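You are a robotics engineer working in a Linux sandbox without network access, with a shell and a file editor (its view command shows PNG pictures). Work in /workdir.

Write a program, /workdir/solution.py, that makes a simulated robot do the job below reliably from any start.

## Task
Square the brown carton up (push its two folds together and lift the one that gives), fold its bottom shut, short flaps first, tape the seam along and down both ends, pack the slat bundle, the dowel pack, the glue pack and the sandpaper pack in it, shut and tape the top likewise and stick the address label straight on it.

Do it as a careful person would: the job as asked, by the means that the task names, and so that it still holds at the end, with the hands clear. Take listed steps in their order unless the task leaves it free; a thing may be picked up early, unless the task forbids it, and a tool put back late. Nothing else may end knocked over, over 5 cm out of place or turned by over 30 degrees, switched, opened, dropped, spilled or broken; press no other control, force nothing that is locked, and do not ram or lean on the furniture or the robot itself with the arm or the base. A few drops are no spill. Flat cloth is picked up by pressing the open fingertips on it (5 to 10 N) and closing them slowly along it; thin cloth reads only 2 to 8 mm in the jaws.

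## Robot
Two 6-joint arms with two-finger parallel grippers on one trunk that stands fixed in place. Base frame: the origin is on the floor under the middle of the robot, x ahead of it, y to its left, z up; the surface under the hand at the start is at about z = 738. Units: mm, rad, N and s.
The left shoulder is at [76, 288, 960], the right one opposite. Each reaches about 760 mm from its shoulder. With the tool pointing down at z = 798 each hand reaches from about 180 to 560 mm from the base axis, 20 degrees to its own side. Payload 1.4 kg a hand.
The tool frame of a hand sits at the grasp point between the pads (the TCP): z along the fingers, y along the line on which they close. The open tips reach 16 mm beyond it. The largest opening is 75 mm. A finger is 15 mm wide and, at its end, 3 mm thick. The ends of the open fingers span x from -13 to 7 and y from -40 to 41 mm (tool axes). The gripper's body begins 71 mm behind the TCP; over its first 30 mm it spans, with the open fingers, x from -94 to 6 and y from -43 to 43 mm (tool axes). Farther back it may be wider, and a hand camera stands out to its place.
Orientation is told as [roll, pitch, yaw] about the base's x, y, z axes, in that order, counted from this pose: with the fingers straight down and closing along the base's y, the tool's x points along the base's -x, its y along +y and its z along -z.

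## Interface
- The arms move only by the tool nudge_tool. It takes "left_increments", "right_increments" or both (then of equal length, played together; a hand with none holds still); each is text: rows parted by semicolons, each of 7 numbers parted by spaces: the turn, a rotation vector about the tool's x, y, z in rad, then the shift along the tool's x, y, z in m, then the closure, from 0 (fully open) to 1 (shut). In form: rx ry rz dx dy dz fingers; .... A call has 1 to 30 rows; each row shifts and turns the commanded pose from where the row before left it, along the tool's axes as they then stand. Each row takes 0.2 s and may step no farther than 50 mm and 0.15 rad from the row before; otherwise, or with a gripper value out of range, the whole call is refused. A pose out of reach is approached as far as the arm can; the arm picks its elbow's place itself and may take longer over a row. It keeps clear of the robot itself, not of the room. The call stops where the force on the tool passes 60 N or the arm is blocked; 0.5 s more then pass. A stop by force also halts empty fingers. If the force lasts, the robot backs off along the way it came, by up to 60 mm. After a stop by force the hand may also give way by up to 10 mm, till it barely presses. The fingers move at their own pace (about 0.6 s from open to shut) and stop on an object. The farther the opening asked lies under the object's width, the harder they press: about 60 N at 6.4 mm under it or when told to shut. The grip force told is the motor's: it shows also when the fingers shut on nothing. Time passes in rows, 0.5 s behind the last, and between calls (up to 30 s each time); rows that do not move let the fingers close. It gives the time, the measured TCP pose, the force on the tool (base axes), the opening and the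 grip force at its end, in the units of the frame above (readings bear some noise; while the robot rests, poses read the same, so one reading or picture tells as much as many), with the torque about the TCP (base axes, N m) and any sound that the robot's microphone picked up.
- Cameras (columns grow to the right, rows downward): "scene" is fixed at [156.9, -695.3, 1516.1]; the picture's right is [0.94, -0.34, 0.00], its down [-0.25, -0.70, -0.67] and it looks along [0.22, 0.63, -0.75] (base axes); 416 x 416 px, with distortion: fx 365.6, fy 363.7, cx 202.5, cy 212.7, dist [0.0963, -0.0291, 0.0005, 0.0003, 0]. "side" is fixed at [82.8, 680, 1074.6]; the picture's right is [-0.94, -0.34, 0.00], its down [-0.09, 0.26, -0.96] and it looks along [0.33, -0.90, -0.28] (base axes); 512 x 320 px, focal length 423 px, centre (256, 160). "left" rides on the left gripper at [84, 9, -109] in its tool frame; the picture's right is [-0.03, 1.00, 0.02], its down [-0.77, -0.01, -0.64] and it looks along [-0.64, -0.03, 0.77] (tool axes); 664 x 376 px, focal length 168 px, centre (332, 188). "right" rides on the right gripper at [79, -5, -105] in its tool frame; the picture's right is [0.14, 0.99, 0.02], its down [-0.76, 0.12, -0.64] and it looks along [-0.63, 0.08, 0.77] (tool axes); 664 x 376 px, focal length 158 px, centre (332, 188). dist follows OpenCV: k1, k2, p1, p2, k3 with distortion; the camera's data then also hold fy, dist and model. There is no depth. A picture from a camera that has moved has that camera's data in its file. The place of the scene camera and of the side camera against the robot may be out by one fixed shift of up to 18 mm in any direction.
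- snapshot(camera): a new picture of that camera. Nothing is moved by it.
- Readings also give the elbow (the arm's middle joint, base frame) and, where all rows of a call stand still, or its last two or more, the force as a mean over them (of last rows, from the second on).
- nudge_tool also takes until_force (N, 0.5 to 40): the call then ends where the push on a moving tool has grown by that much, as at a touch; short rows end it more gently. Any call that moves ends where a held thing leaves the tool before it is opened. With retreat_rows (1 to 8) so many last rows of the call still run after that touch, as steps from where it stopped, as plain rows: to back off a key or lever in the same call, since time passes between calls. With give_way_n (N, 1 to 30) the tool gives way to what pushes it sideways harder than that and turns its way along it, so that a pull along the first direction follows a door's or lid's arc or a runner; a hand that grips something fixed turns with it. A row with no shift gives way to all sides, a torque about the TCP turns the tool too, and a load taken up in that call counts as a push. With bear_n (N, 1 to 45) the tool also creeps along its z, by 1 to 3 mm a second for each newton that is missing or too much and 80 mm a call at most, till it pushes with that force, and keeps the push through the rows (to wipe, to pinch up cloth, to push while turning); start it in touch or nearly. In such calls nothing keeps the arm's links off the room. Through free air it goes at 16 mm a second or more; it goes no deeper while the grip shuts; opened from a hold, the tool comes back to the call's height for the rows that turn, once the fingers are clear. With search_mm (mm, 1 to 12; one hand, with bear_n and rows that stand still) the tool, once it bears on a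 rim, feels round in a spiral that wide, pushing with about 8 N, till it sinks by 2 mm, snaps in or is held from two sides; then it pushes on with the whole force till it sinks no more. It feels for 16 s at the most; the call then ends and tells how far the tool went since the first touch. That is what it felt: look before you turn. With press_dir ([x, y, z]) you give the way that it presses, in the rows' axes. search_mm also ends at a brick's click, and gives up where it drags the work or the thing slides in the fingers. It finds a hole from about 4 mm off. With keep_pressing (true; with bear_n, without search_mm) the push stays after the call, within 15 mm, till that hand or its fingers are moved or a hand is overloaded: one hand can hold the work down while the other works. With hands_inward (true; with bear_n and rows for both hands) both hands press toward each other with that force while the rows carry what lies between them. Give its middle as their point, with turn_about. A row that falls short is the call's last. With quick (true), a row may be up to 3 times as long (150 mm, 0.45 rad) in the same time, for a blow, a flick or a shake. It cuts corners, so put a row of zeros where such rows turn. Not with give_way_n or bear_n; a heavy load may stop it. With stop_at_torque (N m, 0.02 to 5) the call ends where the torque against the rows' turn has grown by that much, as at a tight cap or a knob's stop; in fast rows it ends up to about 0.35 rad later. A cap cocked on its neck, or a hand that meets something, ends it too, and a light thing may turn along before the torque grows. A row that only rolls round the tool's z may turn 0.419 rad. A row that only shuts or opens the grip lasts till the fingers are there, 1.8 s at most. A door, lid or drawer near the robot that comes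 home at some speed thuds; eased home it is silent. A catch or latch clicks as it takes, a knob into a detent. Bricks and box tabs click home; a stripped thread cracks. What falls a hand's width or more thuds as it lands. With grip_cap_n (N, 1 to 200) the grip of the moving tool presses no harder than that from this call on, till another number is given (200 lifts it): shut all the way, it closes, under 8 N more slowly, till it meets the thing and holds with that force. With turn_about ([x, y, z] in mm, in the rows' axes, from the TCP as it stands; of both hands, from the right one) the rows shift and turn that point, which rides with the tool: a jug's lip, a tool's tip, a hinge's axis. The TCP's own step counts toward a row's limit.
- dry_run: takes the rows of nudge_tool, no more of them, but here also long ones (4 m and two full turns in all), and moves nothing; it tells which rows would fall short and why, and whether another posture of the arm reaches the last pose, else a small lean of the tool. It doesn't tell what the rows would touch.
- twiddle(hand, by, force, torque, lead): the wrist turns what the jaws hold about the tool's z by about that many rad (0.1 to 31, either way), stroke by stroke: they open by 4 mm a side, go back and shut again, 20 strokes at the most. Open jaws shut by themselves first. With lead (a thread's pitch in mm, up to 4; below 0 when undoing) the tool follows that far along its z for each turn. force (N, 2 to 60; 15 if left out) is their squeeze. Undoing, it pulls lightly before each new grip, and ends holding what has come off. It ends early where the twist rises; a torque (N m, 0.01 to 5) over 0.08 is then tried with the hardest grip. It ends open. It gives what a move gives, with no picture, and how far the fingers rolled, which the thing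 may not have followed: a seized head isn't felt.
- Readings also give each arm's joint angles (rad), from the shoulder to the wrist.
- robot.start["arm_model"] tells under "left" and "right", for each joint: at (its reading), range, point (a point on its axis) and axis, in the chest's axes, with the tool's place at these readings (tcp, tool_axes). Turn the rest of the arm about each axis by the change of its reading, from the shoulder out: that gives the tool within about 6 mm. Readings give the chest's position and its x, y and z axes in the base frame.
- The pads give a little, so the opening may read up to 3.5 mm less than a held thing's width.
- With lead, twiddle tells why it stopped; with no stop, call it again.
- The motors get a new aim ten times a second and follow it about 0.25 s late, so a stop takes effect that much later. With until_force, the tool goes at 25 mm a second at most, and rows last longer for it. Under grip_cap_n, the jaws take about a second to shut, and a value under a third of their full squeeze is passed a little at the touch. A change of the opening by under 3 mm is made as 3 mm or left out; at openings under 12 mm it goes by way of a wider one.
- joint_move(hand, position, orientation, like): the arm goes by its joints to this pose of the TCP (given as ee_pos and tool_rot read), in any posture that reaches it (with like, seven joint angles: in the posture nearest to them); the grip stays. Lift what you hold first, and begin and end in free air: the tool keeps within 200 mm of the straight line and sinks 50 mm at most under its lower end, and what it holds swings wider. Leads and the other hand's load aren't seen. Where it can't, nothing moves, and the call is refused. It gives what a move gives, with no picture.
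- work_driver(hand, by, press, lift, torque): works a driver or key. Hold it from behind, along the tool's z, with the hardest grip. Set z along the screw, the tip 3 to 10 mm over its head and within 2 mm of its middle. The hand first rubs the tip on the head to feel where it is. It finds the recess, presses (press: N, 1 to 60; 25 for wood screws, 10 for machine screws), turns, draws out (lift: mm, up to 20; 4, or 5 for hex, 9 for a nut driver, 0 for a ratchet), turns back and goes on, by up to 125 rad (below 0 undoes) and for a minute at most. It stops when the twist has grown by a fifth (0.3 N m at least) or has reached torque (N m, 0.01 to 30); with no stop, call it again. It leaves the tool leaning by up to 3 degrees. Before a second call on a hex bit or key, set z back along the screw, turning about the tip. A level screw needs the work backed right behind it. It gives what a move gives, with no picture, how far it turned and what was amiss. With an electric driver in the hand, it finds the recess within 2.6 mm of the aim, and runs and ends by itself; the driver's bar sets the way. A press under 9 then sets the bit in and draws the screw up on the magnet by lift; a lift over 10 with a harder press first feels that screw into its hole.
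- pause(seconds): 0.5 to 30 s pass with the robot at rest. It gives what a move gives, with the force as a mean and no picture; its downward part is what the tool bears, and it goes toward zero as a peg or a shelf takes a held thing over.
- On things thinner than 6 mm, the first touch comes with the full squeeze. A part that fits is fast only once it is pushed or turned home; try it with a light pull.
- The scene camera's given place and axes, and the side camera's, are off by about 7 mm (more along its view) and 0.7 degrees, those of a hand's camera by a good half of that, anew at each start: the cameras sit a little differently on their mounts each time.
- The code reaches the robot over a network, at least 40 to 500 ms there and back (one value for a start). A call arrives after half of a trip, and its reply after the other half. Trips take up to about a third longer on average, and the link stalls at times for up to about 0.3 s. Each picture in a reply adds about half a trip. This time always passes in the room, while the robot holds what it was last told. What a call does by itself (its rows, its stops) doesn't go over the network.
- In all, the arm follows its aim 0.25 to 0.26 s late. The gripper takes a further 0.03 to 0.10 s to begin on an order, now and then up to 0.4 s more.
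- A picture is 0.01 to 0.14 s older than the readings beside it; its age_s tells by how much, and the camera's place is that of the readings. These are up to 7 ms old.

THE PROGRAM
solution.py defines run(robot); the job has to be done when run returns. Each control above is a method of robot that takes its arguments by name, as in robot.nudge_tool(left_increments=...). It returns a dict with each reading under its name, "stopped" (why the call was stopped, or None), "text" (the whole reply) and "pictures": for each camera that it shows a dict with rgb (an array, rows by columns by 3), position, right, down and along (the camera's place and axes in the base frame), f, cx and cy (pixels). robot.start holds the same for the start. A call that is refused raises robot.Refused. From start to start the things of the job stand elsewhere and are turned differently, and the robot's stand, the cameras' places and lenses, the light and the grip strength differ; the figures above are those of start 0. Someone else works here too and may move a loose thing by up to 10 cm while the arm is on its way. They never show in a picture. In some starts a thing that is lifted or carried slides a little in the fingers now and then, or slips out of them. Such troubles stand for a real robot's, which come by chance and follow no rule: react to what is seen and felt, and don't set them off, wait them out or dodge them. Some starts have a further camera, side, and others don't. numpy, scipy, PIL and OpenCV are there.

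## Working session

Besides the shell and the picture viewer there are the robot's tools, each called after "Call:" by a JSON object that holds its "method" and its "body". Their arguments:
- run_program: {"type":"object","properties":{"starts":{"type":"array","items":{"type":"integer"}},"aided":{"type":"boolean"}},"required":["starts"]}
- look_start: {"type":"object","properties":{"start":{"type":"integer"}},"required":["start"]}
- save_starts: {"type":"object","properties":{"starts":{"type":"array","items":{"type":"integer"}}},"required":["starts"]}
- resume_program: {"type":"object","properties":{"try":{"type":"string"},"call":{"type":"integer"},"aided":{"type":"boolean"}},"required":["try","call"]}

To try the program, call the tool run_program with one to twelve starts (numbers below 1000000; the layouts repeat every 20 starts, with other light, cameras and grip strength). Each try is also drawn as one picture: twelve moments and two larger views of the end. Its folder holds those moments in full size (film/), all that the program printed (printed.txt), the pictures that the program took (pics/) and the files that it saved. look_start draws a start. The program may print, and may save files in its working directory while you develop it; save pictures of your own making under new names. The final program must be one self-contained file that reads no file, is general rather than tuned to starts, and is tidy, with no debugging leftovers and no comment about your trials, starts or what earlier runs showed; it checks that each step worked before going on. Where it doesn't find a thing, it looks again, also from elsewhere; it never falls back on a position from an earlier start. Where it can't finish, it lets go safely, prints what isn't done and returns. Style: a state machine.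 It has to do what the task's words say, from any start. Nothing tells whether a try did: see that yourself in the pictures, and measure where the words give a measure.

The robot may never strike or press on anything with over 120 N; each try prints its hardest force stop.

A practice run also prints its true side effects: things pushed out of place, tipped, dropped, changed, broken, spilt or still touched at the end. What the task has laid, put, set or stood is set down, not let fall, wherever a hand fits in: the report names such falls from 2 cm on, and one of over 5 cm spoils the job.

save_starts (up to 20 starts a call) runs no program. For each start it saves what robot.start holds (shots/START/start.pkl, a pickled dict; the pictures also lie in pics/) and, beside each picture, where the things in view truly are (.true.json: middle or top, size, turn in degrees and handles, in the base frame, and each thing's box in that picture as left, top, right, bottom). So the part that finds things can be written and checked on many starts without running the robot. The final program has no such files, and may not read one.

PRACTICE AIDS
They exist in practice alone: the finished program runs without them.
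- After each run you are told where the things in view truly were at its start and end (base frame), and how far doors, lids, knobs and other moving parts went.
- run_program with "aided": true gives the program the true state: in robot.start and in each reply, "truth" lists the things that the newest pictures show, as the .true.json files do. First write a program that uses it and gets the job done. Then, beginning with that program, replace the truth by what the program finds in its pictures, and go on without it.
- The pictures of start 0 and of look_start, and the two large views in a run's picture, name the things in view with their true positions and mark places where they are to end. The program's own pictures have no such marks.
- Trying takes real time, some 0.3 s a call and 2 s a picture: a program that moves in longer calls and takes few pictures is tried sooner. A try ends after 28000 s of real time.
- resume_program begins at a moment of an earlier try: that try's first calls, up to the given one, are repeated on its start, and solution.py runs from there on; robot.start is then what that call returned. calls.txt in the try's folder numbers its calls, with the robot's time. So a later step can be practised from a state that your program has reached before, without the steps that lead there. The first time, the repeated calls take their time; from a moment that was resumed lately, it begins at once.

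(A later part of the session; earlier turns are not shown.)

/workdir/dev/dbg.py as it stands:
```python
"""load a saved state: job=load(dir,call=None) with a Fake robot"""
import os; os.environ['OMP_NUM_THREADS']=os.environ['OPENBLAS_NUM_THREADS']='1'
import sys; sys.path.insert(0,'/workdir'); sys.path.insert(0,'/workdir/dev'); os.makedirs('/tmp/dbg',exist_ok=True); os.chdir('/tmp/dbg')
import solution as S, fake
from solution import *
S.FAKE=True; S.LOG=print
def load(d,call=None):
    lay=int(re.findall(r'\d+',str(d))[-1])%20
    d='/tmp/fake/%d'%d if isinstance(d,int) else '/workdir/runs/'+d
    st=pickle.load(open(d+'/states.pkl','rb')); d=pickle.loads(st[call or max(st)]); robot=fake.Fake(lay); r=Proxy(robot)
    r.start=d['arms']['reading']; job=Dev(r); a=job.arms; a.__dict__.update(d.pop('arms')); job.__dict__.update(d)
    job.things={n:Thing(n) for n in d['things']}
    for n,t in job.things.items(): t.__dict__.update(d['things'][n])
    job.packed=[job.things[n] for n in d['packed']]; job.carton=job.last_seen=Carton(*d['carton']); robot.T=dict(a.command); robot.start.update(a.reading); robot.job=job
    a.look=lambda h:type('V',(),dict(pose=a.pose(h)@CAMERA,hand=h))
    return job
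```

```bash
cd /workdir/dev; cat arms.py plan.py hook.py; cat a.sh o.sh m.sh
```

```text
# ---------------------------------------------------------------- moving the arms
TIP = vec(-3, 0, 16)                    # the end of the shut fingers, in tool axes
CAMERA = frame((82, 0, -107), aim((-0.64, 0, 0.77), EY))
WIDEST = 75.0


class Trouble(Exception):
    """A step didn't work."""


class Moved(Trouble):
    """A thing isn't where it was when the step was planned."""


class Arms:
    """Both arms. Poses are true ones: the errors of the motors' readings are taken out here."""

    def __init__(self, robot):
        self.robot, self.reading = robot, robot.start
        self.errors = {h: 0 * ERROR_SPREAD for h in HANDS}
        self.opening = {h: WIDEST for h in HANDS}
        self.carried = {h: NO_BALLS for h in HANDS}
        self.weight = {h: (0.0, TIP) for h in HANDS}
        self.command = {h: self.read_pose(h) for h in HANDS}
        self.aimed = {h: self.pose(h) for h in HANDS}
        self.rests = {h: math.inf for h in HANDS}

    def read_pose(self, hand):
        return frame(self.reading[hand + "_ee_pos"], Rotation.from_euler("xyz", self.reading[hand + "_tool_rot"]).as_matrix() @ DOWN)

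    def read_joints(self, hand):
        return np.delete(self.reading[hand + "_joint angles"], 2)

    def joints(self, hand):
        q = self.read_joints(hand)
        strain = np.clip(q - joints_for(hand, self.command[hand])[0], -0.5, 0.5)
        return q + sag(q) + self.errors[hand][:6] + JOINT_FLEX * JOINT_STIFFNESS * strain

    def pose(self, hand):
        return shifted(tool_pose(hand, self.joints(hand)), self.errors[hand][12:])

    def tip(self, hand):
        return apply(self.pose(hand), TIP)

    def width(self, hand):
        return self.reading[hand + "_gripper_width"]

    def force(self, hand):
        return vec(*self.reading[hand + "_force"])

    def balls(self, hand):
        return arm_balls(hand, self.joints(hand), self.width(hand), self.carried[hand]) + (*self.errors[hand][12:], 0)

    def motor_pose(self, hand, T):
        """What the motors are told so that the loaded arm comes to a true pose."""
        q = joints_for(hand, shifted(T, -self.errors[hand][12:]))[0]
        weight, centre = self.weight[hand]
        if weight:
            q = q + jacobian(hand, q, centre)[2] * weight * (1 / JOINT_STIFFNESS + JOINT_FLEX)
        return tool_pose(hand, within_limits(hand, q - sag(q) - self.errors[hand][:6]))

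    def move(self, paths, step=30.0, rows=1):
        """Moves the hands together through their poses, by at most step mm in a row."""
        paths = {h: np.reshape(path, (-1, 4, 4)) for h, path in paths.items()}
        tracks = {h: [self.command[h]] for h in paths}
        for i in range(max(map(len, paths.values()))):
            legs = {h: (tracks[h][-1], self.motor_pose(h, path[min(i, len(path) - 1)])) for h, path in paths.items()}
            changes = [inverse(A) @ B for A, B in legs.values()]
            n = math.ceil(max([rows] + [np.linalg.norm(D[:3, 3]) / step for D in changes]
                              + [np.linalg.norm(to_rotvec(D[:3, :3])) / 0.13 for D in changes]))
            for h, (A, B) in legs.items():
                tracks[h] += [blend(A, B, (k + 1) / n) for k in range(n)]
        self.aimed.update({h: path[-1] for h, path in paths.items()})
        for first in range(0, len(tracks[h]) - 1, 30):
            self.play({h: track[first:first + 31] for h, track in tracks.items()})

    def play(self, tracks, **settings):
        rows = {}
        for h, track in tracks.items():
            changes = [inverse(A) @ B for A, B in zip(track, track[1:])]
            rows[h + "_increments"] = ";".join(" ".join(f"{v:.7f}" for v in (
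                *to_rotvec(D[:3, :3]), *D[:3, 3] / 1000, 1 - self.opening[h] / WIDEST)) for D in changes)
        try:
            self.reading = self.robot.nudge_tool(**rows, **settings)
        except self.robot.Refused as refusal:
            raise Trouble(f"the move is refused: {refusal}") from refusal
        stopped, short_row = self.reading["stopped"], re.search(r"out of reach.*?(\d+)", self.reading["text"])
        for h, track in tracks.items():
            self.command[h] = track[:int(short_row[1]) + 1][-1] if short_row else self.read_pose(h) if stopped else track[-1]
        if stopped or short_row:
            for h in tracks:
                self.aimed[h], self.rests[h] = self.pose(h), 1
            raise Trouble(f"the move ended early: {stopped or 'out of reach'}")

    def grip(self, hand, opening, force=200):
        if opening != self.opening[hand]:
            self.opening[hand] = opening
            self.play({hand: [self.command[hand]] * 3}, grip_cap_n=force)

    def wait(self, seconds):
        self.reading = self.robot.pause(seconds=seconds)

    def route(self, hand, goal, boxes, alone=False):
        """Poses that lead to a goal, clear of the boxes and of the other arm; None if there is no way."""
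        other = self.balls(OTHER[hand])

        def gap(q):
            balls = arm_balls(hand, q, self.width(hand), self.carried[hand])
            return np.min([gap_to_self(hand, balls), gap_between(balls, other) + (1000 if alone else -10), gap_to_boxes(balls, boxes)], 0)

        ends = joints_for(hand, self.aimed[hand])[0], joints_for(hand, goal)[0]
        path = find_path(*ends, gap, 35.0) or find_path(*ends, gap, 20.0)
        if path is None:
            return None
        way = np.r_[0, np.cumsum(np.abs(np.diff(path, axis=0) * (1.4, 1.4, 1.2, 1, 1, 1)).max(1) + 1e-9)]
        shares = np.linspace(0, way[-1], int(way[-1] / 0.085) + 2)[1:]
        return [tool_pose(hand, q) for q in np.column_stack([np.interp(shares, way, angles) for angles in np.transpose(path)])]

    def travel(self, hand, goal, boxes):
        """Goes through free air. After a move that ended early the command is in doubt, and the next places of rest tell it."""
        path = self.route(hand, goal, boxes)
        if not path:
            raise Trouble(f"the {hand} arm finds no free way")
        self.move({hand: path}, step=45)
        if self.rests[hand] < 15 and not self.weight[hand][0] and np.linalg.norm(self.force(hand)) < 4:
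            self.rests[hand] += 0.7
            self.command[hand] = blend(self.command[hand], self.read_pose(hand), 1 / self.rests[hand])
            self.move({hand: goal})
        if np.linalg.norm(self.tip(hand) - apply(goal, TIP)) > 30:
            raise Trouble(f"the {hand} arm met something on its way")

    def look(self, hand):
        picture = self.robot.snapshot(camera=hand)["pictures"][hand]
        view = View(hand, picture, self.read_pose(hand), {h: self.joints(h) - self.errors[h][:6] for h in HANDS},
                    {h: self.width(h) for h in HANDS})
        return view.place(self.errors, self.carried)


# ---------------------------------------------------------------- choosing how to hold the hands
TURNS = np.array([turn(EZ, heading) @ turn(EY, -rad(tilt)) @ DOWN @ turn(EZ, rad(roll)) for tilt in range(0, 100, 10)
                  for heading in np.linspace(0, 2 * math.pi, max(1, int(30 * math.sin(rad(tilt)))), endpoint=False)
                  for roll in range(0, 360, 15)])
AMPLE, ENOUGH = 25.0, 8.0               # ratings: hundredths of a rad from the joints' limits, or mm of room


class Options(NamedTuple):
    """Ways for one hand to go through the stages of a move."""
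    poses: np.ndarray                   # (ways, stages, 4, 4)
    opening: float = 0.0                # or one for each stage
    carried: np.ndarray = NO_BALLS
    touching: int = 2                   # so many of a finger's balls, from its tip on, may touch table and carton
    liking: np.ndarray = 0.0


def tips_at(points, turns, tip=TIP):
    """Tool poses that put the fingertips at each of the points, with each of the turns."""
    return frame(np.asarray(points, float) - (turns @ tip[..., None]).swapaxes(-1, -2), turns[..., None, :, :])


def rate(hand, options, scenes):
    """How much room each way leaves; scenes holds the boxes that stand about at each stage."""
    q, margin = joints_for(hand, options.poses)
    score = np.minimum(100 * margin.min(1), AMPLE)
    tips = [len(options.carried) + first + k for first in (0, len(FINGER_BALLS)) for k in range(options.touching)]
    for stage, (boxes, opening) in enumerate(zip(scenes, np.broadcast_to(options.opening, len(scenes)))):
        alive = np.flatnonzero(score > 0)
        if len(alive):
            balls = arm_balls(hand, q[alive, stage], opening, options.carried)
            gap = np.minimum(gap_to_boxes(np.delete(balls, tips, 1), boxes, 10.0),
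                             gap_to_boxes(balls, [box for box in boxes if isinstance(box, Solid)], 10.0))
            score[alive] = np.min([score[alive], gap_to_self(hand, balls) / 2 + 6, 2 * gap + ENOUGH], 0)
    return score + (score >= ENOUGH) * (3 * np.minimum(margin.min(1), 0.6) + options.liking - np.min(options.liking))


def sweep(hand, options, ways):
    """The arm's balls in these ways: (stages, ways, balls, 4)."""
    return np.array([arm_balls(hand, q, np.max(options.opening), options.carried)
                     for q in joints_for(hand, options.poses[ways])[0].swapaxes(0, 1)])


def choose(options, scenes):
    """The best way for each of one or two hands that work at once, and the rating of that choice."""
    scores = {h: rate(h, o, scenes) for h, o in options.items()}
    best = min(s.max() for s in scores.values()), {h: s.argmax() for h, s in scores.items()}
    if len(options) == 1 or best[0] < ENOUGH:
        return best
    rng, found = np.random.default_rng(0), []
    ways = {h: np.argsort(-s - 12 * rng.random(len(s)) * (s >= ENOUGH))[:min(150, (s >= ENOUGH).sum())] for h, s in scores.items()}
    balls = {h: sweep(h, options[h], ways[h]) for h in HANDS}
    for attempt in range(4):
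        now = {h: rng.integers(len(ways[h])) if attempt else scores[h][ways[h]].argmax() for h in HANDS}
        for h in (HANDS * 2)[attempt % 2:][:3]:
            other = OTHER[h]
            gap = np.min([gap_between(a, b[now[other], None]) for a, b in zip(balls[h], balls[other])], 0) - 10
            own, others = scores[h][ways[h]], scores[other][ways[other][now[other]]]
            least = np.minimum(gap, np.minimum(own, others))
            merit = np.minimum(least, AMPLE) + 0.05 * np.minimum(gap, 50) + 0.2 * (own + others)
            now[h] = merit.argmax()
        found.append((merit.max(), least[now[h]], {h: ways[h][now[h]] for h in HANDS}))
    return max(found, key=lambda f: f[0])[1:]


def viewpoints(target, distances, count=4000):
    """Tool poses from which the hand's camera sees a target past the fingers."""
    rng = np.random.default_rng(0)
    spread = lambda low, high: np.radians(rng.uniform(low, high, count))
    return (frame(target) @ about(2, spread(0, 360)) @ about(1, spread(115, 160)) @ placed(0, 0, -rng.uniform(*distances, count))
            @ about(2, spread(0, 360)) @ about(0, spread(-24, -14)) @ about(1, spread(-28, 28)) @ inverse(CAMERA))

# ================= development harness
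import re, pickle, time, traceback, sys, os
np.set_printoptions(precision=0, suppress=True, linewidth=200, floatmode='fixed', formatter={'float':lambda v:'%.0f'%v})
_out=open('out.txt','w')
def LOG(*a): _out.write(' '.join(map(str,a))+'\n'); _out.flush()
def show(c): return 'C(%.0f %.0f y%.0f p%.0f s%.0f|%.0f %.0f %.0f %.0f)'%(c.x,c.y,*np.degrees(c[3:10]))
def xyy(T): return '(%.0f %.0f y%.0f)'%(T[0,3],T[1,3],np.degrees(yaw_of(T)))
def dsc(R): z=R[:3,2]; return 'az%.0f tilt%.0f cam%s'%(np.degrees(math.atan2(z[1],z[0])),np.degrees(math.acos(np.clip(-z[2],-1,1))),R[:3,0]*10)
class Proxy:
    def __init__(s,r): s.r=r; s.n=0; s.start=r.start; s.Refused=r.Refused; s.truth={}; s.fresh={}; s.t=0
    def take(s,r):
        s.n+=1; s.t=r.get('time',s.t); return r
    def snapshot(s,**k):
        r=s.take(s.r.snapshot(**k)); t={t['name'].replace('brown carton ',''):t for t in r.get('truth') or []}; s.truth.update(t); s.fresh.update(t); return r
    def nudge_tool(s,**k):
        r=s.take(s.r.nudge_tool(**k)); s.fresh={}
        extra=[l for l in r['text'].split('\n') if l and not l.startswith(('stops so','time','left_','right_','chest')) and 'joints allow' not in l]
        if extra: LOG('   >>',s.n,*[e[:150] for e in extra])
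        return r
    def pause(s,**k): s.fresh={}; return s.take(s.r.pause(**k))
def true_carton(t,prior,top):
    A=[];B=[]; a=[v for v in (t.get('left wall',{}).get('now'),t.get('right wall',{}).get('now'),180-t['back wall']['now'] if 'back wall' in t else None) if v is not None]
    if not a: return None
    s,c=math.sin(rad(a[0])),math.cos(rad(a[0])); W=dict(front=(87*s,87*c,50.5),back=(-87*s,-87*c,50.5),left=(0,122,46.5),right=(0,-122,46.5))
    for n,(px,py,h) in W.items():
        for e,sg in(('top',1),('bottom',-1)):
            k='%s %s flap'%(n,e)
            if k in t: A.append([px,py,sg*h]); B.append(t[k]['pivot'])
        k=n+' wall' if n!='front' else 'brown carton'
        if k in t: A.append([px,py,0]); B.append(t[k]['centre'])
    A=np.array(A,float);B=np.array(B,float)
    if len(A)<3 or np.linalg.svd(A-A.mean(0))[1][1]<20: return None
    R=Rotation.align_vectors(B-B.mean(0),A-A.mean(0))[0].as_matrix(); p=B.mean(0)-R@A.mean(0)
    RP[0]=frame(p,R); top=top and R[2,2]>-.7; z=R[:,2]*(1 if top else -1); x=R[:,1]; lying=abs(z[2])<.7
    x=x*np.sign(np.cross(z,x)[2] if lying else x[:2]@(math.cos(prior.yaw),math.sin(prior.yaw))); M=np.column_stack([x,np.cross(z,x),z]).T@R
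    b=M@(*W['back'][:2],0); fl=list(prior[6:10]); miss=[]
    for n,w in W.items():
        d=M@(*w[:2],0); side=(0 if d[0]>0 else 2) if n in('left','right') else (1 if d[1]>0 else 3); k='%s %s flap'%(n,'top' if top else 'bottom')
        if k in t: fl[side]=rad(t[k]['now'])
        else: miss.append(side)
    tilt=np.degrees(max(abs(x[2]),abs(z[2]) if lying else math.acos(min(z[2],1))))
    other=[round(v['now']) for k,v in t.items() if ('bottom' if top else 'top')+' flap' in k and abs(v['now']-90*top)>6]
    return Carton(p[0],p[1],prior.floor,math.atan2(x[1],x[0]),SQUARE*lying,math.atan(b[0]/b[1]),*fl,SQUARE*top),miss,('TILT %.0f '%tilt if tilt>4 else '')+('other %s'%other if other else '')
class Dev(Job):
    looks=[]
    def truth(s):
        r=s.arms.robot; return true_carton(r.fresh,s.carton,bool(s.carton.other_flaps))
    def see_carton(s,views,*a,**k):
        r=s.arms.robot; who=sys._getframe(1).f_code.co_name; prior=s.carton
        if FAKE: return True
        t=s.truth()
        if t is None and r.truth: r.snapshot(camera='scene'); t=s.truth()
        if SAVE: Dev.looks.append(dict(call=r.n,who=who,state=s.state,prior=tuple(prior),truth=t and tuple(t[0]),miss=t and t[1],note=t and t[2],views=[dict(v.__dict__,image=cv2.imencode('.png',np.uint8(np.exp(v.image)-7.5))[1],free=np.packbits(v.free)) for v in views]))
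        if TRUE_CARTON:
            ok=t is not None
            if ok: s.carton=t[0]
            LOG('  ',r.n,who,show(s.carton),*(t[1:] if ok else ['NONE']))
        else:
            ok=Job.see_carton(s,views,*a,**k); bad=False
            if t:
                d=np.array(s.carton)-t[0]; d[3]=wrap(d[3],math.pi); d[[6+i for i in t[1]]]=0
                if max(t[0].flap1,t[0].flap3)>.3: d[[6,8]]=0
                bad=np.hypot(*d[:2])>9 or np.abs(d[3:6]).max()>.07 or np.abs(d[6:10]).max()>.2 and s.state!='tape' or 'TILT' in t[2]
            LOG('  ',r.n,who,show(s.carton),NOTE.pop(),*([] if ok else ['!! FAILED']),*(['!! true',show(t[0]),t[2]] if bad else []))
        return ok
    def see_thing(s,thing,views,reach):
        if FAKE: return True
        b=thing.pose; ok=Job.see_thing(s,thing,views,reach); t=s.arms.robot.fresh.get({'tape gun':'red tape gun','label':'address label'}.get(thing.name,thing.name))
        if SAVE: Dev.looks.append(dict(call=s.arms.robot.n,who='thing',name=thing.name,prior=b,half=thing.half,truth=t,views=[dict(v.__dict__,image=cv2.imencode('.png',np.uint8(np.exp(v.image)-7.5))[1],free=np.packbits(v.free)) for v in views]))
        LOG('  ',s.arms.robot.n,'see',thing.name[:5],len(views),ok,xyy(thing.pose),'d%.0f'%apart(b,thing.pose),*(['err',np.r_[thing.pose[:2,3]-t['centre'][:2],np.degrees(wrap(yaw_of(thing.pose)-rad(t['yaw']),SQUARE))]] if t else []),NOTE.pop()); NOTE.clear(); return ok
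    def see_label(s,views,near): return near if FAKE else Job.see_label(s,views,near)
    def plan(s,options,scenes,purpose):
        t=time.process_time(); ways=Job.plan(s,options,scenes,purpose)
        LOG('  ',s.arms.robot.n,'plan',purpose,'%.0f'%LAST[0],*['%s %s'%(h[0],dsc(options[h].poses[w,1])) for h,w in ways.items()]); return ways
    def choose_places(s):
        f=FAKE and '/tmp/fake/%d/places.pkl'%s.arms.robot.r.layout
        if f and os.path.exists(f): s.places=pickle.load(open(f,'rb')); return s.clear_space
        r=Job.choose_places(s)
        if f: pickle.dump(s.places,open(f,'wb'))
        return r
    def take_stock(s,views):
        if not FAKE:
            try: Job.take_stock(s,views)
            finally: Dev.looks.append(dict(call=s.arms.robot.n,who='survey',truth=dict(s.arms.robot.truth),floor=s.floor,table=s.table,views=[dict(v.__dict__,image=cv2.imencode('.png',np.uint8(np.exp(v.image)-7.5))[1],free=np.packbits(v.free)) for v in views]))
            T=s.arms.robot.truth; LOG('   found',*['%s %.0f/%.2f'%(n[:4],np.linalg.norm(t.pose[:2,3]-T[k]['centre'][:2]),t.clarity) for n,t in s.things.items() for k in [{'tape gun':'red tape gun','label':'address label'}.get(n,n)] if k in T],'floor err %.1f'%(s.floor+11.5-T['slat bundle']['centre'][2]) if T else ''); return
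        F=pickle.load(open('/workdir/dev/found.pkl','rb')); N=s.arms.robot.r.layout; s.table,th=F[N%20]; s.floor=s.table[2,3]+50; rng=np.random.default_rng(N)
        D=np.eye(4) if N<20 else placed(*rng.uniform(-4,4,2),0) if N<1000 else placed(400+rng.uniform(-25,25),rng.uniform(-40,40),0,rad(rng.uniform(-8,8)))@placed(-400,0,0); s.table=D@s.table
        for n,(p,h) in th.items():
            k=s.things[n]=Thing(n); k.pose,k.half=D@p,h
            if N>=20 and n in PACKS[1:]: k.half=vec(*KINDS[n][0])*rng.uniform(.95,1.07); k.pose[2,3]=s.floor+k.half[2]
        s.carton=s.last_seen=Carton(0,0,s.floor,0,SQUARE,rad(88)).moved(s.things.pop('flat carton').pose)
def why(hand,T,boxes,opening=0,carried=NO_BALLS,other=None):
    q,m=joints_for(hand,T); b=arm_balls(hand,q,opening,carried); g=np.array([gap_to_box(b,*x)[0] for x in boxes]); i,j=np.unravel_index(g.argmin(),g.shape)
    LOG('     why',hand,T[:3,3],dsc(T),'q',np.round(q,2).tolist(),'m %.2f self %.0f box %d ball %d gap %.0f'%(m,gap_to_self(hand,b)[0],i,j-len(carried),g.min()),'' if other is None else 'other %.0f'%gap_between(b,other)[0])
_moves=open('moves.txt','w'); _play=Arms.play; FLOOR=[0]
def play(s,tracks,**k):
    try: _play(s,tracks,**k)
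    finally: _moves.write('%d '%s.robot.n+' | '.join('%s %s e%s F%s w%.0f'%(h[0],s.tip(h)-FLOOR[0]*EZ,s.tip(h)-apply(s.aimed[h],TIP),vec(*s.reading[h+'_force']),s.width(h)) for h in HANDS if h in tracks or np.linalg.norm(s.reading[h+'_force'])>4)+'\n'); _moves.flush()
Arms.play=play
_route=Arms.route
def route(s,h,g,b,alone=False):
    p=_route(s,h,g,b,alone)
    if not p:
        for T in (s.aimed[h],g): why(h,T,b,s.width(h),s.carried[h],s.balls(OTHER[h]))
    return p
Arms.route=route
NOTE=[]; RP=[0]; LAST=[0]; _choose=choose
def choose(*a):
    r=_choose(*a); LAST[0]=r[0]; return r
def dump(job):
    d=dict(job.__dict__); d['arms']={k:v for k,v in job.arms.__dict__.items() if k not in('robot','look')}; d['things']={n:t.__dict__ for n,t in job.things.items()}; d['packed']=[t.name for t in job.packed]; d['carton']=job.carton and tuple(job.carton); d['held']={}; d['views']=[]; d['lost']=[]; d['last_seen']=d['interrupted']=None
    return pickle.dumps(d)
def PEEK(job,*cams):
    if FAKE: return
    r=job.arms.robot
    for c in cams or ('scene',):
        try: r.snapshot(camera=c)
        except r.Refused: r.snapshot(camera='scene')
    t=job.truth(); LOG('     peek',r.n,*(['axis %.0f'%np.degrees(math.acos(-RP[0][2,2]))] if t else []),*([show(t[0]),t[2]] if t else []),*[job.arms.tip(h)-(0,0,job.floor) for h in HANDS],*([{k:v for k,v in r.fresh.get('address label',{}).items() if k not in('name','box','size')}] if 'label' in job.state else []))
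def pack_views(views): return [dict(v.__dict__,image=cv2.imencode('.png',np.uint8(np.exp(v.image)-7.5))[1],free=np.packbits(v.free)) for v in views]
def TRUE_LABEL(job,near,views):
    r=job.arms.robot; t=r.fresh.get('address label'); Dev.looks.append(dict(call=r.n,who='label',near=near,truth=t,views=pack_views(views)))
    return t and 'true %s tilt %d'%(xyy(inverse(near)@placed(*t['centre'],yaw_of(near)+wrap(rad(t['yaw']+90)-yaw_of(near),math.pi))),t['tilt'])
def TROUBLE(job,n,e):
    LOG('TROUBLE',job.arms.robot.n,n,e,'%.0f'%LAST[0],'>'.join(f.name for f in traceback.extract_tb(e.__traceback__)[2:]))
    if job.carton and not isinstance(e,Moved): PEEK(job)
def run(robot):
    global FAKE
    FAKE=type(robot).__name__=='Fake'; r=Proxy(robot); states={}; Dev.looks=[]
    if RESUME:
        d=pickle.loads(pickle.load(open(RESUME[0]+'/states.pkl','rb'))[RESUME[1]]); r.start=d['arms']['reading']; job=Dev(r); a=job.arms; a.__dict__.update(d.pop('arms')); job.__dict__.update(d); r.n=RESUME[1]
        job.things={n:Thing(n) for n in d['things']}
        for n,t in job.things.items(): t.__dict__.update(d['things'][n])
        job.packed=[job.things[n] for n in d['packed']]; job.carton=job.last_seen=Carton(*d['carton']); job.setbacks.clear(); job.visits.clear(); state=getattr(job,RESUME[2] or job.state)
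        if FAKE: robot.T=dict(a.command); robot.start.update(a.reading)
    else: job=Dev(r); state=job.survey
    if FAKE: robot.job=job; job.arms.look=lambda h:type('V',(),dict(pose=job.arms.pose(h)@CAMERA,hand=h,project=lambda p:p,colours=lambda p:p,shows=lambda p:p[...,0]<0))
    try:
        while state:
            FLOOR[0]=job.floor; n=job.state=state.__name__
            if n!='recover': states.setdefault(r.n,dump(job))
            LOG('==',n,'call',r.n,'t %.0f cpu %.0f'%(r.t,time.process_time()))
            if n==STOP[0] and job.strips>=STOP[1] or max(job.setbacks.values(),default=0)>=TROUBLES or job.visits[n]>(30 if n in("stand_up","recover") else 15): LOG('STOP',n); break
            state=job.advance(state)
            if FAKE and os.environ.get('PACKS') and state==job.fold_short:
                job.carton=job.carton._replace(other_flaps=SQUARE,shear=0.); state=None if job.packed else job.pack
            if n=='choose_places': LOG('   floor %.1f'%job.floor,show(job.carton),*[k+xyy(T) for k,T in job.places.items()])
        else: LOG('DONE')
    except Exception: LOG('CRASH',traceback.format_exc()[-900:])
    pickle.dump(states,open('states.pkl','wb'))
    if SAVE and not FAKE: pickle.dump(Dev.looks,open('looks.pkl','wb'))
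RESUME=None; STOP=('',0); TROUBLES=3; TRUE_CARTON=False; SAVE=True
#!/bin/bash
# a.sh RUN: anomalies only
for d in /workdir/runs/$1*; do echo "## $(basename $d) $(grep '^==' $d/out.txt | awk '{c[$2]++; l=$2" "$4" t"$6} END{print l, "sq"c["square"],"su"c["stand_up"],"fs"c["fold_short"],"fl"c["fold_long"],"tp"c["tape"],"tr"c["turn_round"],"to"c["tip_over"]}') $(tail -1 $d/out.txt | cut -c1-60)"; grep -e TROUBLE -e '!!' -e BARE -e CRASH -e thud -e Error $d/out.txt | sed -e 's/^ *//' -e 's|-0\b|0|g' -e 's/TROUBLE/T/' | cut -c1-150 | head -${2:-8}; done
#!/bin/bash
# o.sh RUN [FROMCALL]: compact log of all starts of a run
for d in /workdir/runs/$1*; do echo "## $(basename $d)"; awk -v f=${2:-0} '{ if ($1=="==") c=$4; if (c>=f) print }' $d/out.txt | sed -e 's/ cam\[[^]]*\]//g' -e 's/ t [0-9]* cpu.*//' -e 's/^ *//' -e 's/ call / /' | grep -v '^== clear_space' | grep -v -e 'plan move the.*[ek] [0-9]' -e 'see .* True .* d[0-9] ' -e ' glance C' | sed -e 's|-0\b|0|g' | cut -c1-170; done
#!/bin/bash
# m.sh RUNDIR FROM TO
awk -v a=$2 -v b=$3 '$1>=a && $1<=b' /workdir/runs/$1/moves.txt | sed -e 's/ w0//g' -e 's/-0\b/0/g'
```

```bash
cd /workdir/dev; tail -n 45 ../runs/071_start86/out.txt | cut -c1-200; ls ../runs/071_start86 ../runs/071_start86/film
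```

```text
     push 89 F4.1 -> 87 r60 slid 0
   418 inspect C(360 -10 y-66 p0 s-0|91 53 93 51) q0.75
== fold_long call 418 t 844 cpu 130
== ready_gun call 418 t 844 cpu 130
   422 see tape  2 True (414 -319 y7) d2 err [2 1 -1] fit 0.87/0.84
   422 plan move the tape gun 66 r az7 tilt30 cam[-9 -1 -5]
   425 see tape  1 True (416 -319 y8) d4 err [4 1 -0] fit 0.70/0.84
== ready_gun call 433 t 876 cpu 131
   437 see tape  2 True (416 -321 y57) d5 err [0 2 -0] fit 0.93/0.84
== tape call 437 t 882 cpu 131
   437 plan tape the seam 19 l az-66 tilt36 cam[-3 7 -6] r az24 tilt80 cam[-2 -1 -10]
   441 see tape  1 True (416 -323 y56) d3 err [0 -0 -1] fit 0.89/0.84
   >> 447 heard: thud stopped in row 26 (right hand): the held thing left the tool; the commanded pose is now the measured one
TROUBLE 447 tape the move ended early: stopped in row 26 (right hand): the held thing left the tool; the commanded pose is now the measured one 19 go>travel>move>play>play
     peek 448 axis 0 C(360 -10 y-65 p0 s-1|95 52 98 50)  [329 52 274] [509 -331 307]
== recover call 448 t 913 cpu 132
   455 inspect C(361 -12 y-66 p0 s-0|94 53 98 50) q0.71
   462 see tape  2 False (478 -309 y102) d0 err [-63 40 -8] fit 0.20/0.84
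   468 see tape  4 False (478 -309 y102) d0 err [-62 38 -8] fit 0.00/0.84
   475 see tape  6 False (478 -309 y102) d0 err [-62 38 -8] fit -0.20/0.84
TROUBLE 475 recover the tape gun isn't found 19 examine
     peek 476 axis 0 C(361 -10 y-65 p0 s-1|95 52 98 50)  [245 88 337] [376 -470 138]
== recover call 476 t 964 cpu 138
   483 inspect C(361 -9 y-66 p0 s-1|95 54 98 51) q0.66
   489 see tape  2 False (478 -309 y102) d0 err [-62 38 -8] fit -0.10/0.84
   496 see tape  4 False (478 -309 y102) d0 err [-62 38 -8] fit -0.05/0.84
   502 see tape  6 False (478 -309 y102) d0 err [-62 38 -8] fit -0.06/0.84
TROUBLE 502 recover the tape gun isn't found 19 examine
     peek 503 axis 0 C(360 -10 y-65 p0 s-1|95 52 98 50)  [376 156 331] [375 -468 137]
== recover call 503 t 1016 cpu 144
   510 inspect C(361 -9 y-66 p0 s-2|95 54 98 51) q0.65
   516 see tape  2 False (478 -309 y102) d0 err [-62 38 -8] fit -0.12/0.84
   523 see tape  4 False (478 -309 y102) d0 err [-62 38 -8] fit -0.08/0.84
   529 see tape  6 False (478 -309 y102) d0 err [-62 38 -8] fit -0.06/0.84
TROUBLE 529 recover the tape gun isn't found 19 examine
     peek 530 axis 0 C(360 -10 y-65 p0 s-1|95 52 98 50)  [376 160 330] [375 -470 140]
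== recover call 530 t 1068 cpu 150
   536 inspect C(361 -10 y-66 p0 s-2|96 53 98 51) q0.66
   540 see tape  2 False (478 -309 y102) d0 err [-62 38 -8] fit -0.13/0.84
   545 see tape  4 False (478 -309 y102) d0 err [-62 38 -8] fit -0.08/0.84
   549 see tape  6 False (478 -309 y102) d0 err [-62 38 -8] fit -0.07/0.84
TROUBLE 549 recover the tape gun isn't found 19 examine
     peek 550 axis 0 C(360 -10 y-65 p0 s-1|95 52 98 50)  [377 159 330] [376 -467 136]
== recover call 550 t 1115 cpu 156
STOP recover
../runs/071_start86:
calls.txt
film
film.png
looks.pkl
moves.txt
out.txt
pics
printed.txt
solution.py
states.pkl

../runs/071_start86/film:
00_0s.png
01_39s.png
02_105s.png
03_155s.png
04_216s.png
05_302s.png
06_471s.png
07_654s.png
08_855s.png
09_963s.png
10_1018s.png
11_1116s.png
```

```bash
cd /workdir/dev; sed -i 's/math.acos(-RP\[0\]\[2,2\])/math.acos(np.clip(-RP[0][2,2],-1,1))/; s/math.acos(min(z\[2\],1))/math.acos(np.clip(z[2],-1,1))/' hook.py; ls ../runs/071_start86/pics | tail -70 | tr '\n' ' '; echo; ./m.sh 071_start86 437 448; grep -n -A45 '== tape' ../runs/071_start95/out.txt | tail -n 60 | cut -c1-190 | grep -v roll; cat lk.py lv.py
```

```text
502_right.json 502_right.png 505_right.json 505_right.png 509_right.json 509_right.png 512_right.json 512_right.png 515_right.json 515_right.png 519_right.json 519_right.png 523_right.json 523_right.png 524_scene.json 524_scene.png 528_left.json 528_left.png 531_right.json 531_right.png 534_right.json 534_right.png 537_right.json 537_right.png 540_right.json 540_right.png 544_right.json 544_right.png 547_right.json 547_right.png 551_right.json 551_right.png 552_scene.json 552_scene.png 556_left.json 556_left.png 559_right.json 559_right.png 562_right.json 562_right.png 565_right.json 565_right.png 568_right.json 568_right.png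 572_right.json 572_right.png 575_right.json 575_right.png 578_right.json 578_right.png 579_scene.json 579_scene.png 583_left.json 583_left.png 585_right.json 585_right.png 587_right.json 587_right.png 589_right.json 589_right.png 591_right.json 591_right.png 594_right.json 594_right.png 596_right.json 596_right.png 598_right.json 598_right.png 599_scene.json 599_scene.png 
438 r [510 -272 121] e[2 0 0] F[0 -1 1] w48
439 r [447 -310 110] e[41 59 46] F[1 0 0] w48
440 r [409 -367 66] e[3 2 3] F[-2 1 0] w48
442 r [408 -371 12] e[2 0 3] F[0 -1 0] w48
443 r [407 -371 11] e[1 -1 2] F[0 0 0] w22
444 r [405 -372 117] e[-1 -1 -3] F[1 1 -4] w22
445 l [511 128 229] e[-3 -4 -3] F[-1 0 -1] w75 | r [405 -372 117] e[-1 -1 -3] F[0 -1 -5] w22
446 l [330 52 274] e[0 -4 1] F[-1 0 0] w75
447 r [509 -331 307] e[0 0 0] F[1 0 0]
136-== check_tape call 375 t 767 cpu 111
137-   379 inspect C(373 -9 y-70 p0 s1|90 90 90 90) q0.67
138-   tape [77 76 78 78 75 76 63 61] unseen 0 [290 -91 217] 
139-== turn_round call 381 t 776 cpu 113
140-   381 plan push it along 20 l az-76 tilt40 cam[-9 -4 2] r az36 tilt20 cam[-9 4 -2]
141-   387 glance C(374 -8 y-69 p0 s1|90 90 90 90) q0.62
142-   395 inspect C(380 -8 y-161 p0 s1|90 90 90 90) q0.61
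143-== turn_round call 395 t 808 cpu 116
144-   395 plan push it along 19 l az-36 tilt20 cam[-10 -2 -2] r az77 tilt30 cam[6 -8 -4]
145-   401 glance C(378 -9 y-162 p0 s1|90 90 90 90) q0.68
146-   408 inspect C(374 -10 y113 p0 s1|90 90 90 90) q0.65
147-== turn_round call 408 t 840 cpu 119
148-== ready_gun call 408 t 840 cpu 119
149-   412 see tape  2 True (306 -524 y29) d16 err [-1 -1 -1] fit 0.87/0.81
150:== tape call 412 t 848 cpu 120
151-   412 plan tape the seam 18 l az-67 tilt36 cam[-3 7 -6] r az23 tilt80 cam[-2 -1 -10]
152-   416 see tape  1 True (305 -526 y29) d2 err [-2 -3 -1] fit 0.88/0.81
153-   425 glance C(376 -13 y-66 p0 s1|90 90 90 90) q0.50
154-   428 glance C(373 -14 y-67 p0 s0|90 90 90 90) q0.56
158-   >> 432 heard: rip
160-   >> 433 heard: rip
167-   >> 439 heard: rip
169-   >> 440 heard: rip
171-   >> 441 heard: rip
174-   >> 444 heard: snap
175-== check_tape call 449 t 922 cpu 121
176-   453 inspect C(373 -14 y-67 p0 s0|90 90 90 90) q0.13 !! FAILED
177-   457 inspect C(373 -14 y-67 p0 s0|90 90 90 90) q0.26 !! FAILED
178-   461 inspect C(373 -14 y-67 p0 s0|90 90 90 90) q0.27 !! FAILED
179-TROUBLE 461 check_tape the carton isn't found 18 inspect
180-     peek 462 axis 0 C(375 -11 y-66 p0 s1|93 90 95 90)  [506 219 227] [205 -135 266]
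181-== recover call 462 t 954 cpu 160
182-   468 inspect C(373 -14 y-67 p0 s0|90 90 90 90) q0.27 !! FAILED
183-   472 inspect C(373 -14 y-67 p0 s0|90 90 90 90) q0.33 !! FAILED
184-   476 inspect C(373 -14 y-67 p0 s0|90 90 90 90) q0.27 !! FAILED
185-TROUBLE 476 recover the carton isn't found 18 inspect
186-     peek 477 axis 0 C(375 -11 y-66 p0 s1|93 90 95 90)  [131 104 313] [410 -320 269]
187-== recover call 477 t 1016 cpu 200
188-   483 inspect C(373 -14 y-67 p0 s0|90 90 90 90) q0.37 !! FAILED
189-   487 inspect C(373 -14 y-67 p0 s0|90 90 90 90) q0.23 !! FAILED
190-   491 inspect C(373 -14 y-67 p0 s0|90 90 90 90) q0.26 !! FAILED
191-TROUBLE 491 recover the carton isn't found 18 inspect
192-     peek 492 axis 0 C(375 -11 y-66 p0 s1|93 90 95 90)  [508 221 227] [204 -137 265]
193-== recover call 492 t 1084 cpu 237
194-   >> 497 stopped in row 6 (right hand): the held thing left the tool; the commanded pose is now the measured one
195-TROUBLE 497 recover the move ended early: stopped in row 6 (right hand): the held thing left the tool; the commanded pose is now the measured one 18 inspect>views_of>take_view>travel>mov
"""looks loader: L=looks('051_start0'); views(l); crop(); sheet()"""
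from dbg import *
import glob
def looks(run): return pickle.load(open('/workdir/runs/%s/looks.pkl'%run,'rb'))
def views(l):
    out=[]
    for d in l['views']:
        v=View.__new__(View); v.__dict__.update(d); v.image=np.log(np.float32(cv2.imdecode(d['image'],1))+8); v.free=np.unpackbits(d['free']).reshape(v.image.shape[:2]); out.append(v)
    return out
def stack(boxes): return np.array([b[0] for b in boxes]),np.array([b[1] for b in boxes])
def crop(v,c,r,sets=(),n=330,text=''):
    c=np.asarray(c,float); eye=v.pose[:3,3]; R=aim(c-eye,EZ); g=np.linspace(-r,r,n); X,Y=np.meshgrid(g,g); px=v.project(c+X[...,None]*R[:,1]-Y[...,None]*R[:,0])
    im=np.ascontiguousarray(np.uint8(255*(np.clip(np.exp(v.colours(px))-8,0,255)/255*(.5+.5*v.shows(px))[...,None])**.8))
    for boxes,col in sets:
        poses,halves=stack(boxes)
        b,_,u=edge_points(halves,r/20); P=np.einsum('nab,nb->na',poses[b,:3,:3],halves[b]*u)+poses[b,:3,3]; P=P[first_hit(eye,P-eye,poses,halves)>.998]
        d=(P-eye)@R; d=d[d[:,2]>1]; d=d[:,:2]/d[:,2:]*np.linalg.norm(c-eye)/r*(n-1)/2
        for a,bb in d[np.abs(d).max(1)<n/2-1]: im[int(n/2-a),int(n/2+bb)]=col
    cv2.putText(im,text,(3,14),0,.45,(255,255,0),1); return im
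def raw(v,w=500): return cv2.resize(np.uint8((np.exp(v.image)-7.9)*(.6+.4*v.free[...,None])),(w,w*376//664),interpolation=cv2.INTER_AREA)
def sheet(ims,cols=4):
    ims=list(ims); ims+=[0*ims[0]]*(-len(ims)%cols); cv2.imwrite('/workdir/pics/z.png',np.vstack([np.hstack(ims[i:i+cols]) for i in range(0,len(ims),cols)])[...,::-1])
"""lv.py RUN:CALL ...  crops of the looks at these calls"""
from lk import *
ims=[]; L={}
for a in sys.argv[1:]:
    r,c=a.split(':'); L.setdefault(r,looks(r)); l=[l for l in L[r] if l['call']==int(c)][0]; t=Carton(*(l['truth'] or l['prior']))
    for v in views(l)[-2:]: im=raw(v,400); cv2.putText(im,a[9:]+v.hand[0],(3,14),0,.45,(255,255,0),1); ims.append(im)
sheet(ims,3 if len(ims)%3==0 else 2)
```

View /workdir/runs/071_start86/film/09_963s.png

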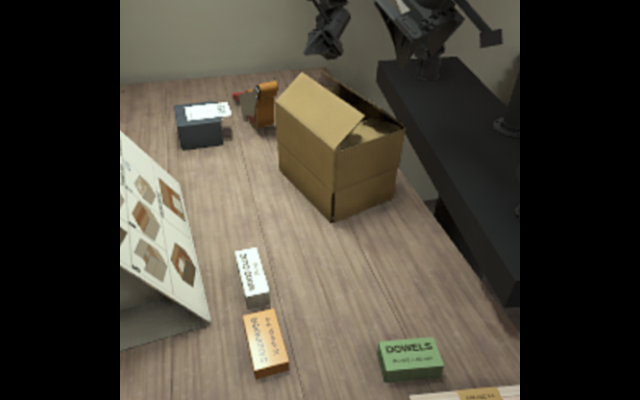

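```bash
cd /workdir/dev; ./m.sh 071_start95 412 453 | cut -c1-130; python3 lv.py 071_start95:453 071_start95:457 071_start86:462; cat ../runs/071_start95/printed.txt
```

```text
413 r [284 -547 101] e[2 1 1] F[0 1 0] w48
414 r [286 -572 82] e[11 -10 18] F[0 0 -1] w48
415 r [278 -561 68] e[3 1 4] F[0 1 0] w48
417 r [276 -562 12] e[2 1 4] F[-1 0 1] w48
418 r [276 -563 11] e[1 0 3] F[1 1 0] w22
419 r [276 -562 117] e[2 0 -3] F[0 -1 -4] w22
420 l [363 122 264] e[-1 -1 3] F[0 1 0] w75 | r [277 -563 118] e[2 0 -2] F[0 0 -5] w22
421 l [345 55 274] e[0 -1 1] F[0 0 -1] w75 | r [277 -563 118] e[2 0 -2] F[-1 -1 -4] w22
422 r [483 -336 266] e[8 -138 -88] F[0 0 -4] w22
423 r [480 -198 357] e[5 -1 3] F[0 0 -3] w22
426 l [343 54 194] e[38 -38 52] F[0 1 14] w75 | r [480 -198 357] e[5 -1 3] F[1 0 -4] w22
429 l [343 54 194] e[38 -38 52] F[0 1 15] w75 | r [469 -188 314] e[3 0 5] F[-1 0 -4] w22
430 l [343 54 194] e[38 -38 52] F[0 0 14] w75 | r [459 -166 315] e[4 0 6] F[2 0 -4] w22
431 l [342 53 193] e[23 -18 43] F[-2 3 13] w75 | r [456 -162 314] e[19 -27 9] F[1 -3 -4] w22
432 l [342 53 193] e[23 -18 43] F[-2 4 13] w75 | r [451 -164 337] e[17 -30 -2] F[2 -5 -5] w22
433 l [342 53 193] e[23 -18 43] F[-1 2 12] w75 | r [451 -146 381] e[12 -14 14] F[1 1 -3] w22
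434 l [341 53 193] e[37 -39 51] F[0 0 13] w75 | r [455 -166 382] e[3 1 0] F[1 0 -4] w22
435 l [342 54 194] e[37 -38 52] F[0 1 12] w75 | r [454 -165 414] e[2 0 4] F[-1 0 -6] w22
436 l [342 54 194] e[37 -38 52] F[0 0 13] w75 | r [434 -119 415] e[2 0 3] F[0 1 -3] w22
437 l [342 54 194] e[37 -38 52] F[0 0 14] w75 | r [435 -118 390] e[3 1 3] F[1 0 -2] w22
438 l [342 54 194] e[37 -38 52] F[0 0 12] w75 | r [433 -118 384] e[8 4 35] F[0 0 -1] w22
439 l [342 54 194] e[37 -38 52] F[0 1 13] w75 | r [423 -87 386] e[8 0 42] F[0 -1 -1] w22
440 l [342 54 194] e[37 -38 52] F[1 0 13] w75 | r [409 -49 386] e[9 -1 38] F[0 -2 -1] w22
441 l [342 54 194] e[37 -38 52] F[0 0 13] w75 | r [393 -9 387] e[9 -1 37] F[0 -2 0] w22
442 l [342 54 194] e[37 -38 52] F[0 1 14] w75 | r [393 -6 424] e[2 2 1] F[0 0 -5] w22
443 l [347 51 260] e[0 -2 -3] F[0 0 -1] w75
444 r [346 -545 155] e[71 18 35] F[-1 1 -4] w22
445 r [278 -566 125] e[3 -3 5] F[0 0 -4] w22
446 r [307 -564 41] e[32 -1 34] F[-2 -1 5] w22
447 r [307 -564 35] e[32 -1 28] F[-4 0 8] w22
448 r [292 -567 23] e[17 -5 16] F[0 1 5] w36
449 r [273 -563 57] e[-2 0 -8] F[-1 0 -2] w36
450 l [373 103 270] e[-2 -3 1] F[-1 0 -1] w75 | r [273 -562 57] e[-2 0 -8] F[0 2 -4] w36
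452 r [340 -188 273] e[6 -9 -22] F[1 -1 -5] w36
check tape: the carton isn't found
recover: the carton isn't found
recover: the carton isn't found
recover: the move ended early: stopped in row 6 (right hand): the held thing left the tool; the commanded pose is now the measured one
pack: the move ended early: stopped in row 5 (left hand): the held thing left the tool; the commanded pose is now the measured one
ready gun: the tape gun isn't found
ready gun: the tape gun isn't found
ready gun: the tape gun isn't found
ready gun: the tape gun isn't found
```

View /workdir/pics/z.png

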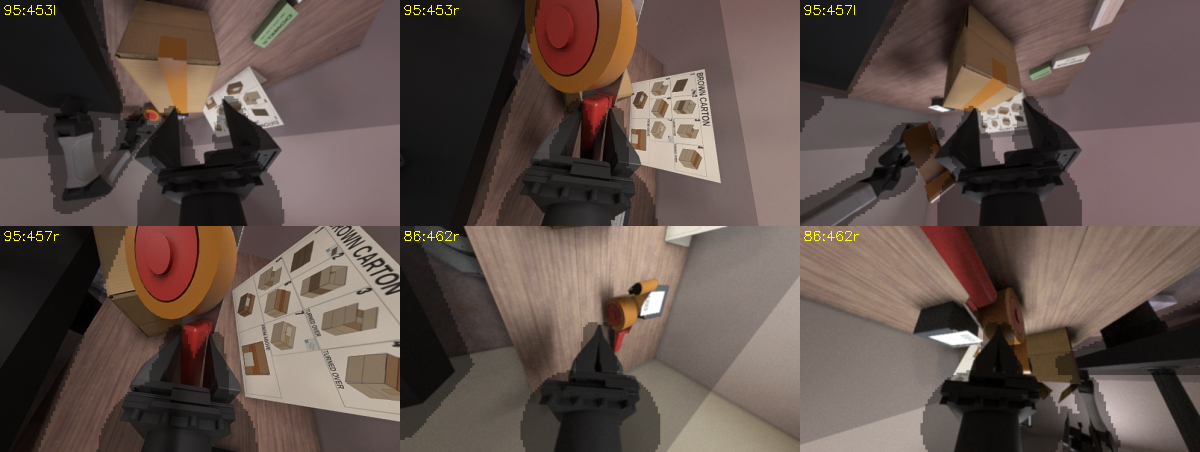

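```bash
cd /workdir/dev; for r in 80 81 95; do grep -e snap -e '== check_tape' -e 'left the tool' ../runs/071_start$r/out.txt | cut -c1-50 | tr '\n' ';'; echo; done; grep -h 'left the tool' ../runs/06[0-9]_*/out.txt ../runs/07[0-9]_*/out.txt | grep TROUBLE | cut -c1-100; for d in ../runs/06[0-9]_* ../runs/07[0-9]_*; do if grep -q 'left the tool' $d/out.txt; then echo -n "$(basename $d) "; fi; done; echo; python3 lv.py 071_start95:425 071_start95:453  071_start86:468; ls ../runs/071_start95/film
```

```text
   >> 361 heard: snap;== check_tape call 366 t 850 cpu 106;   >> 432 heard: snap;== check_tape call 437 t 1011 cpu 115;   >> 481 stopped in row 5 (left hand): the held t;TROUBLE 481 pack the move ended early: stopped in ;   >> 772 heard: snap, rip;   >> 784 heard: snap;== check_tape call 789 t 1757 cpu 170;   >> 852 heard: snap;== check_tape call 860 t 1912 cpu 179;   >> 893 heard: snap, rip;   >> 905 heard: snap;== check_tape call 910 t 2024 cpu 183;
   >> 353 heard: snap;== check_tape call 357 t 769 cpu 112;   >> 427 heard: snap;== check_tape call 431 t 921 cpu 121;   >> 726 heard: snap, rip;   >> 738 heard: snap;== check_tape call 742 t 1539 cpu 169;   >> 800 heard: snap, rip;   >> 812 heard: snap;== check_tape call 816 t 1692 cpu 177;
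   >> 370 heard: snap;== check_tape call 375 t 767 cpu 111;   >> 444 heard: snap;== check_tape call 449 t 922 cpu 121;   >> 497 stopped in row 6 (right hand): the held ;TROUBLE 497 recover the move ended early: stopped ;== check_tape call 505 t 1127 cpu 240;   >> 623 stopped in row 5 (left hand): the held t;TROUBLE 623 pack the move ended early: stopped in ;
TROUBLE 685 tape the move ended early: stopped in row 7 (right hand): the held thing left the tool; 
TROUBLE 504 tape the move ended early: stopped in row 7 (right hand): the held thing left the tool; 
TROUBLE 826 tape the move ended early: stopped in row 4 (right hand): the held thing left the tool; 
TROUBLE 844 tape the move ended early: stopped in row 9 (right hand): the held thing left the tool; 
TROUBLE 779 tape the move ended early: stopped in row 12 (right hand): the held thing left the tool;
TROUBLE 64 clear_space the move ended early: stopped in row 4 (left hand): the held thing left the t
TROUBLE 109 clear_space the move ended early: stopped in row 4 (left hand): the held thing left the 
TROUBLE 75 clear_space the move ended early: stopped in row 5 (left hand): the held thing left the t
TROUBLE 38 clear_space the move ended early: stopped in row 5 (left hand): the held thing left the t
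TROUBLE 481 pack the move ended early: stopped in row 5 (left hand): the held thing left the tool; t
TROUBLE 98 clear_space the move ended early: stopped in row 5 (left hand): the held thing left the t
TROUBLE 123 clear_space the move ended early: stopped in row 3 (left hand): the held thing left the 
TROUBLE 447 tape the move ended early: stopped in row 26 (right hand): the held thing left the tool;
TROUBLE 786 tape the move ended early: stopped in row 1 (right hand): the held thing left the tool; 
TROUBLE 497 recover the move ended early: stopped in row 6 (right hand): the held thing left the too
TROUBLE 623 pack the move ended early: stopped in row 5 (left hand): the held thing left the tool; t
060_start41 064_start43 064_start48 064_start59 070_start63 070_start75 070_start78 071_start80 071_start84 071_start86 071_start89 071_start95 
00_0s.png
01_75s.png
02_124s.png
03_234s.png
04_369s.png
05_581s.png
06_849s.png
07_1046s.png
08_1199s.png
09_1501s.png
10_1791s.png
11_1924s.png
```

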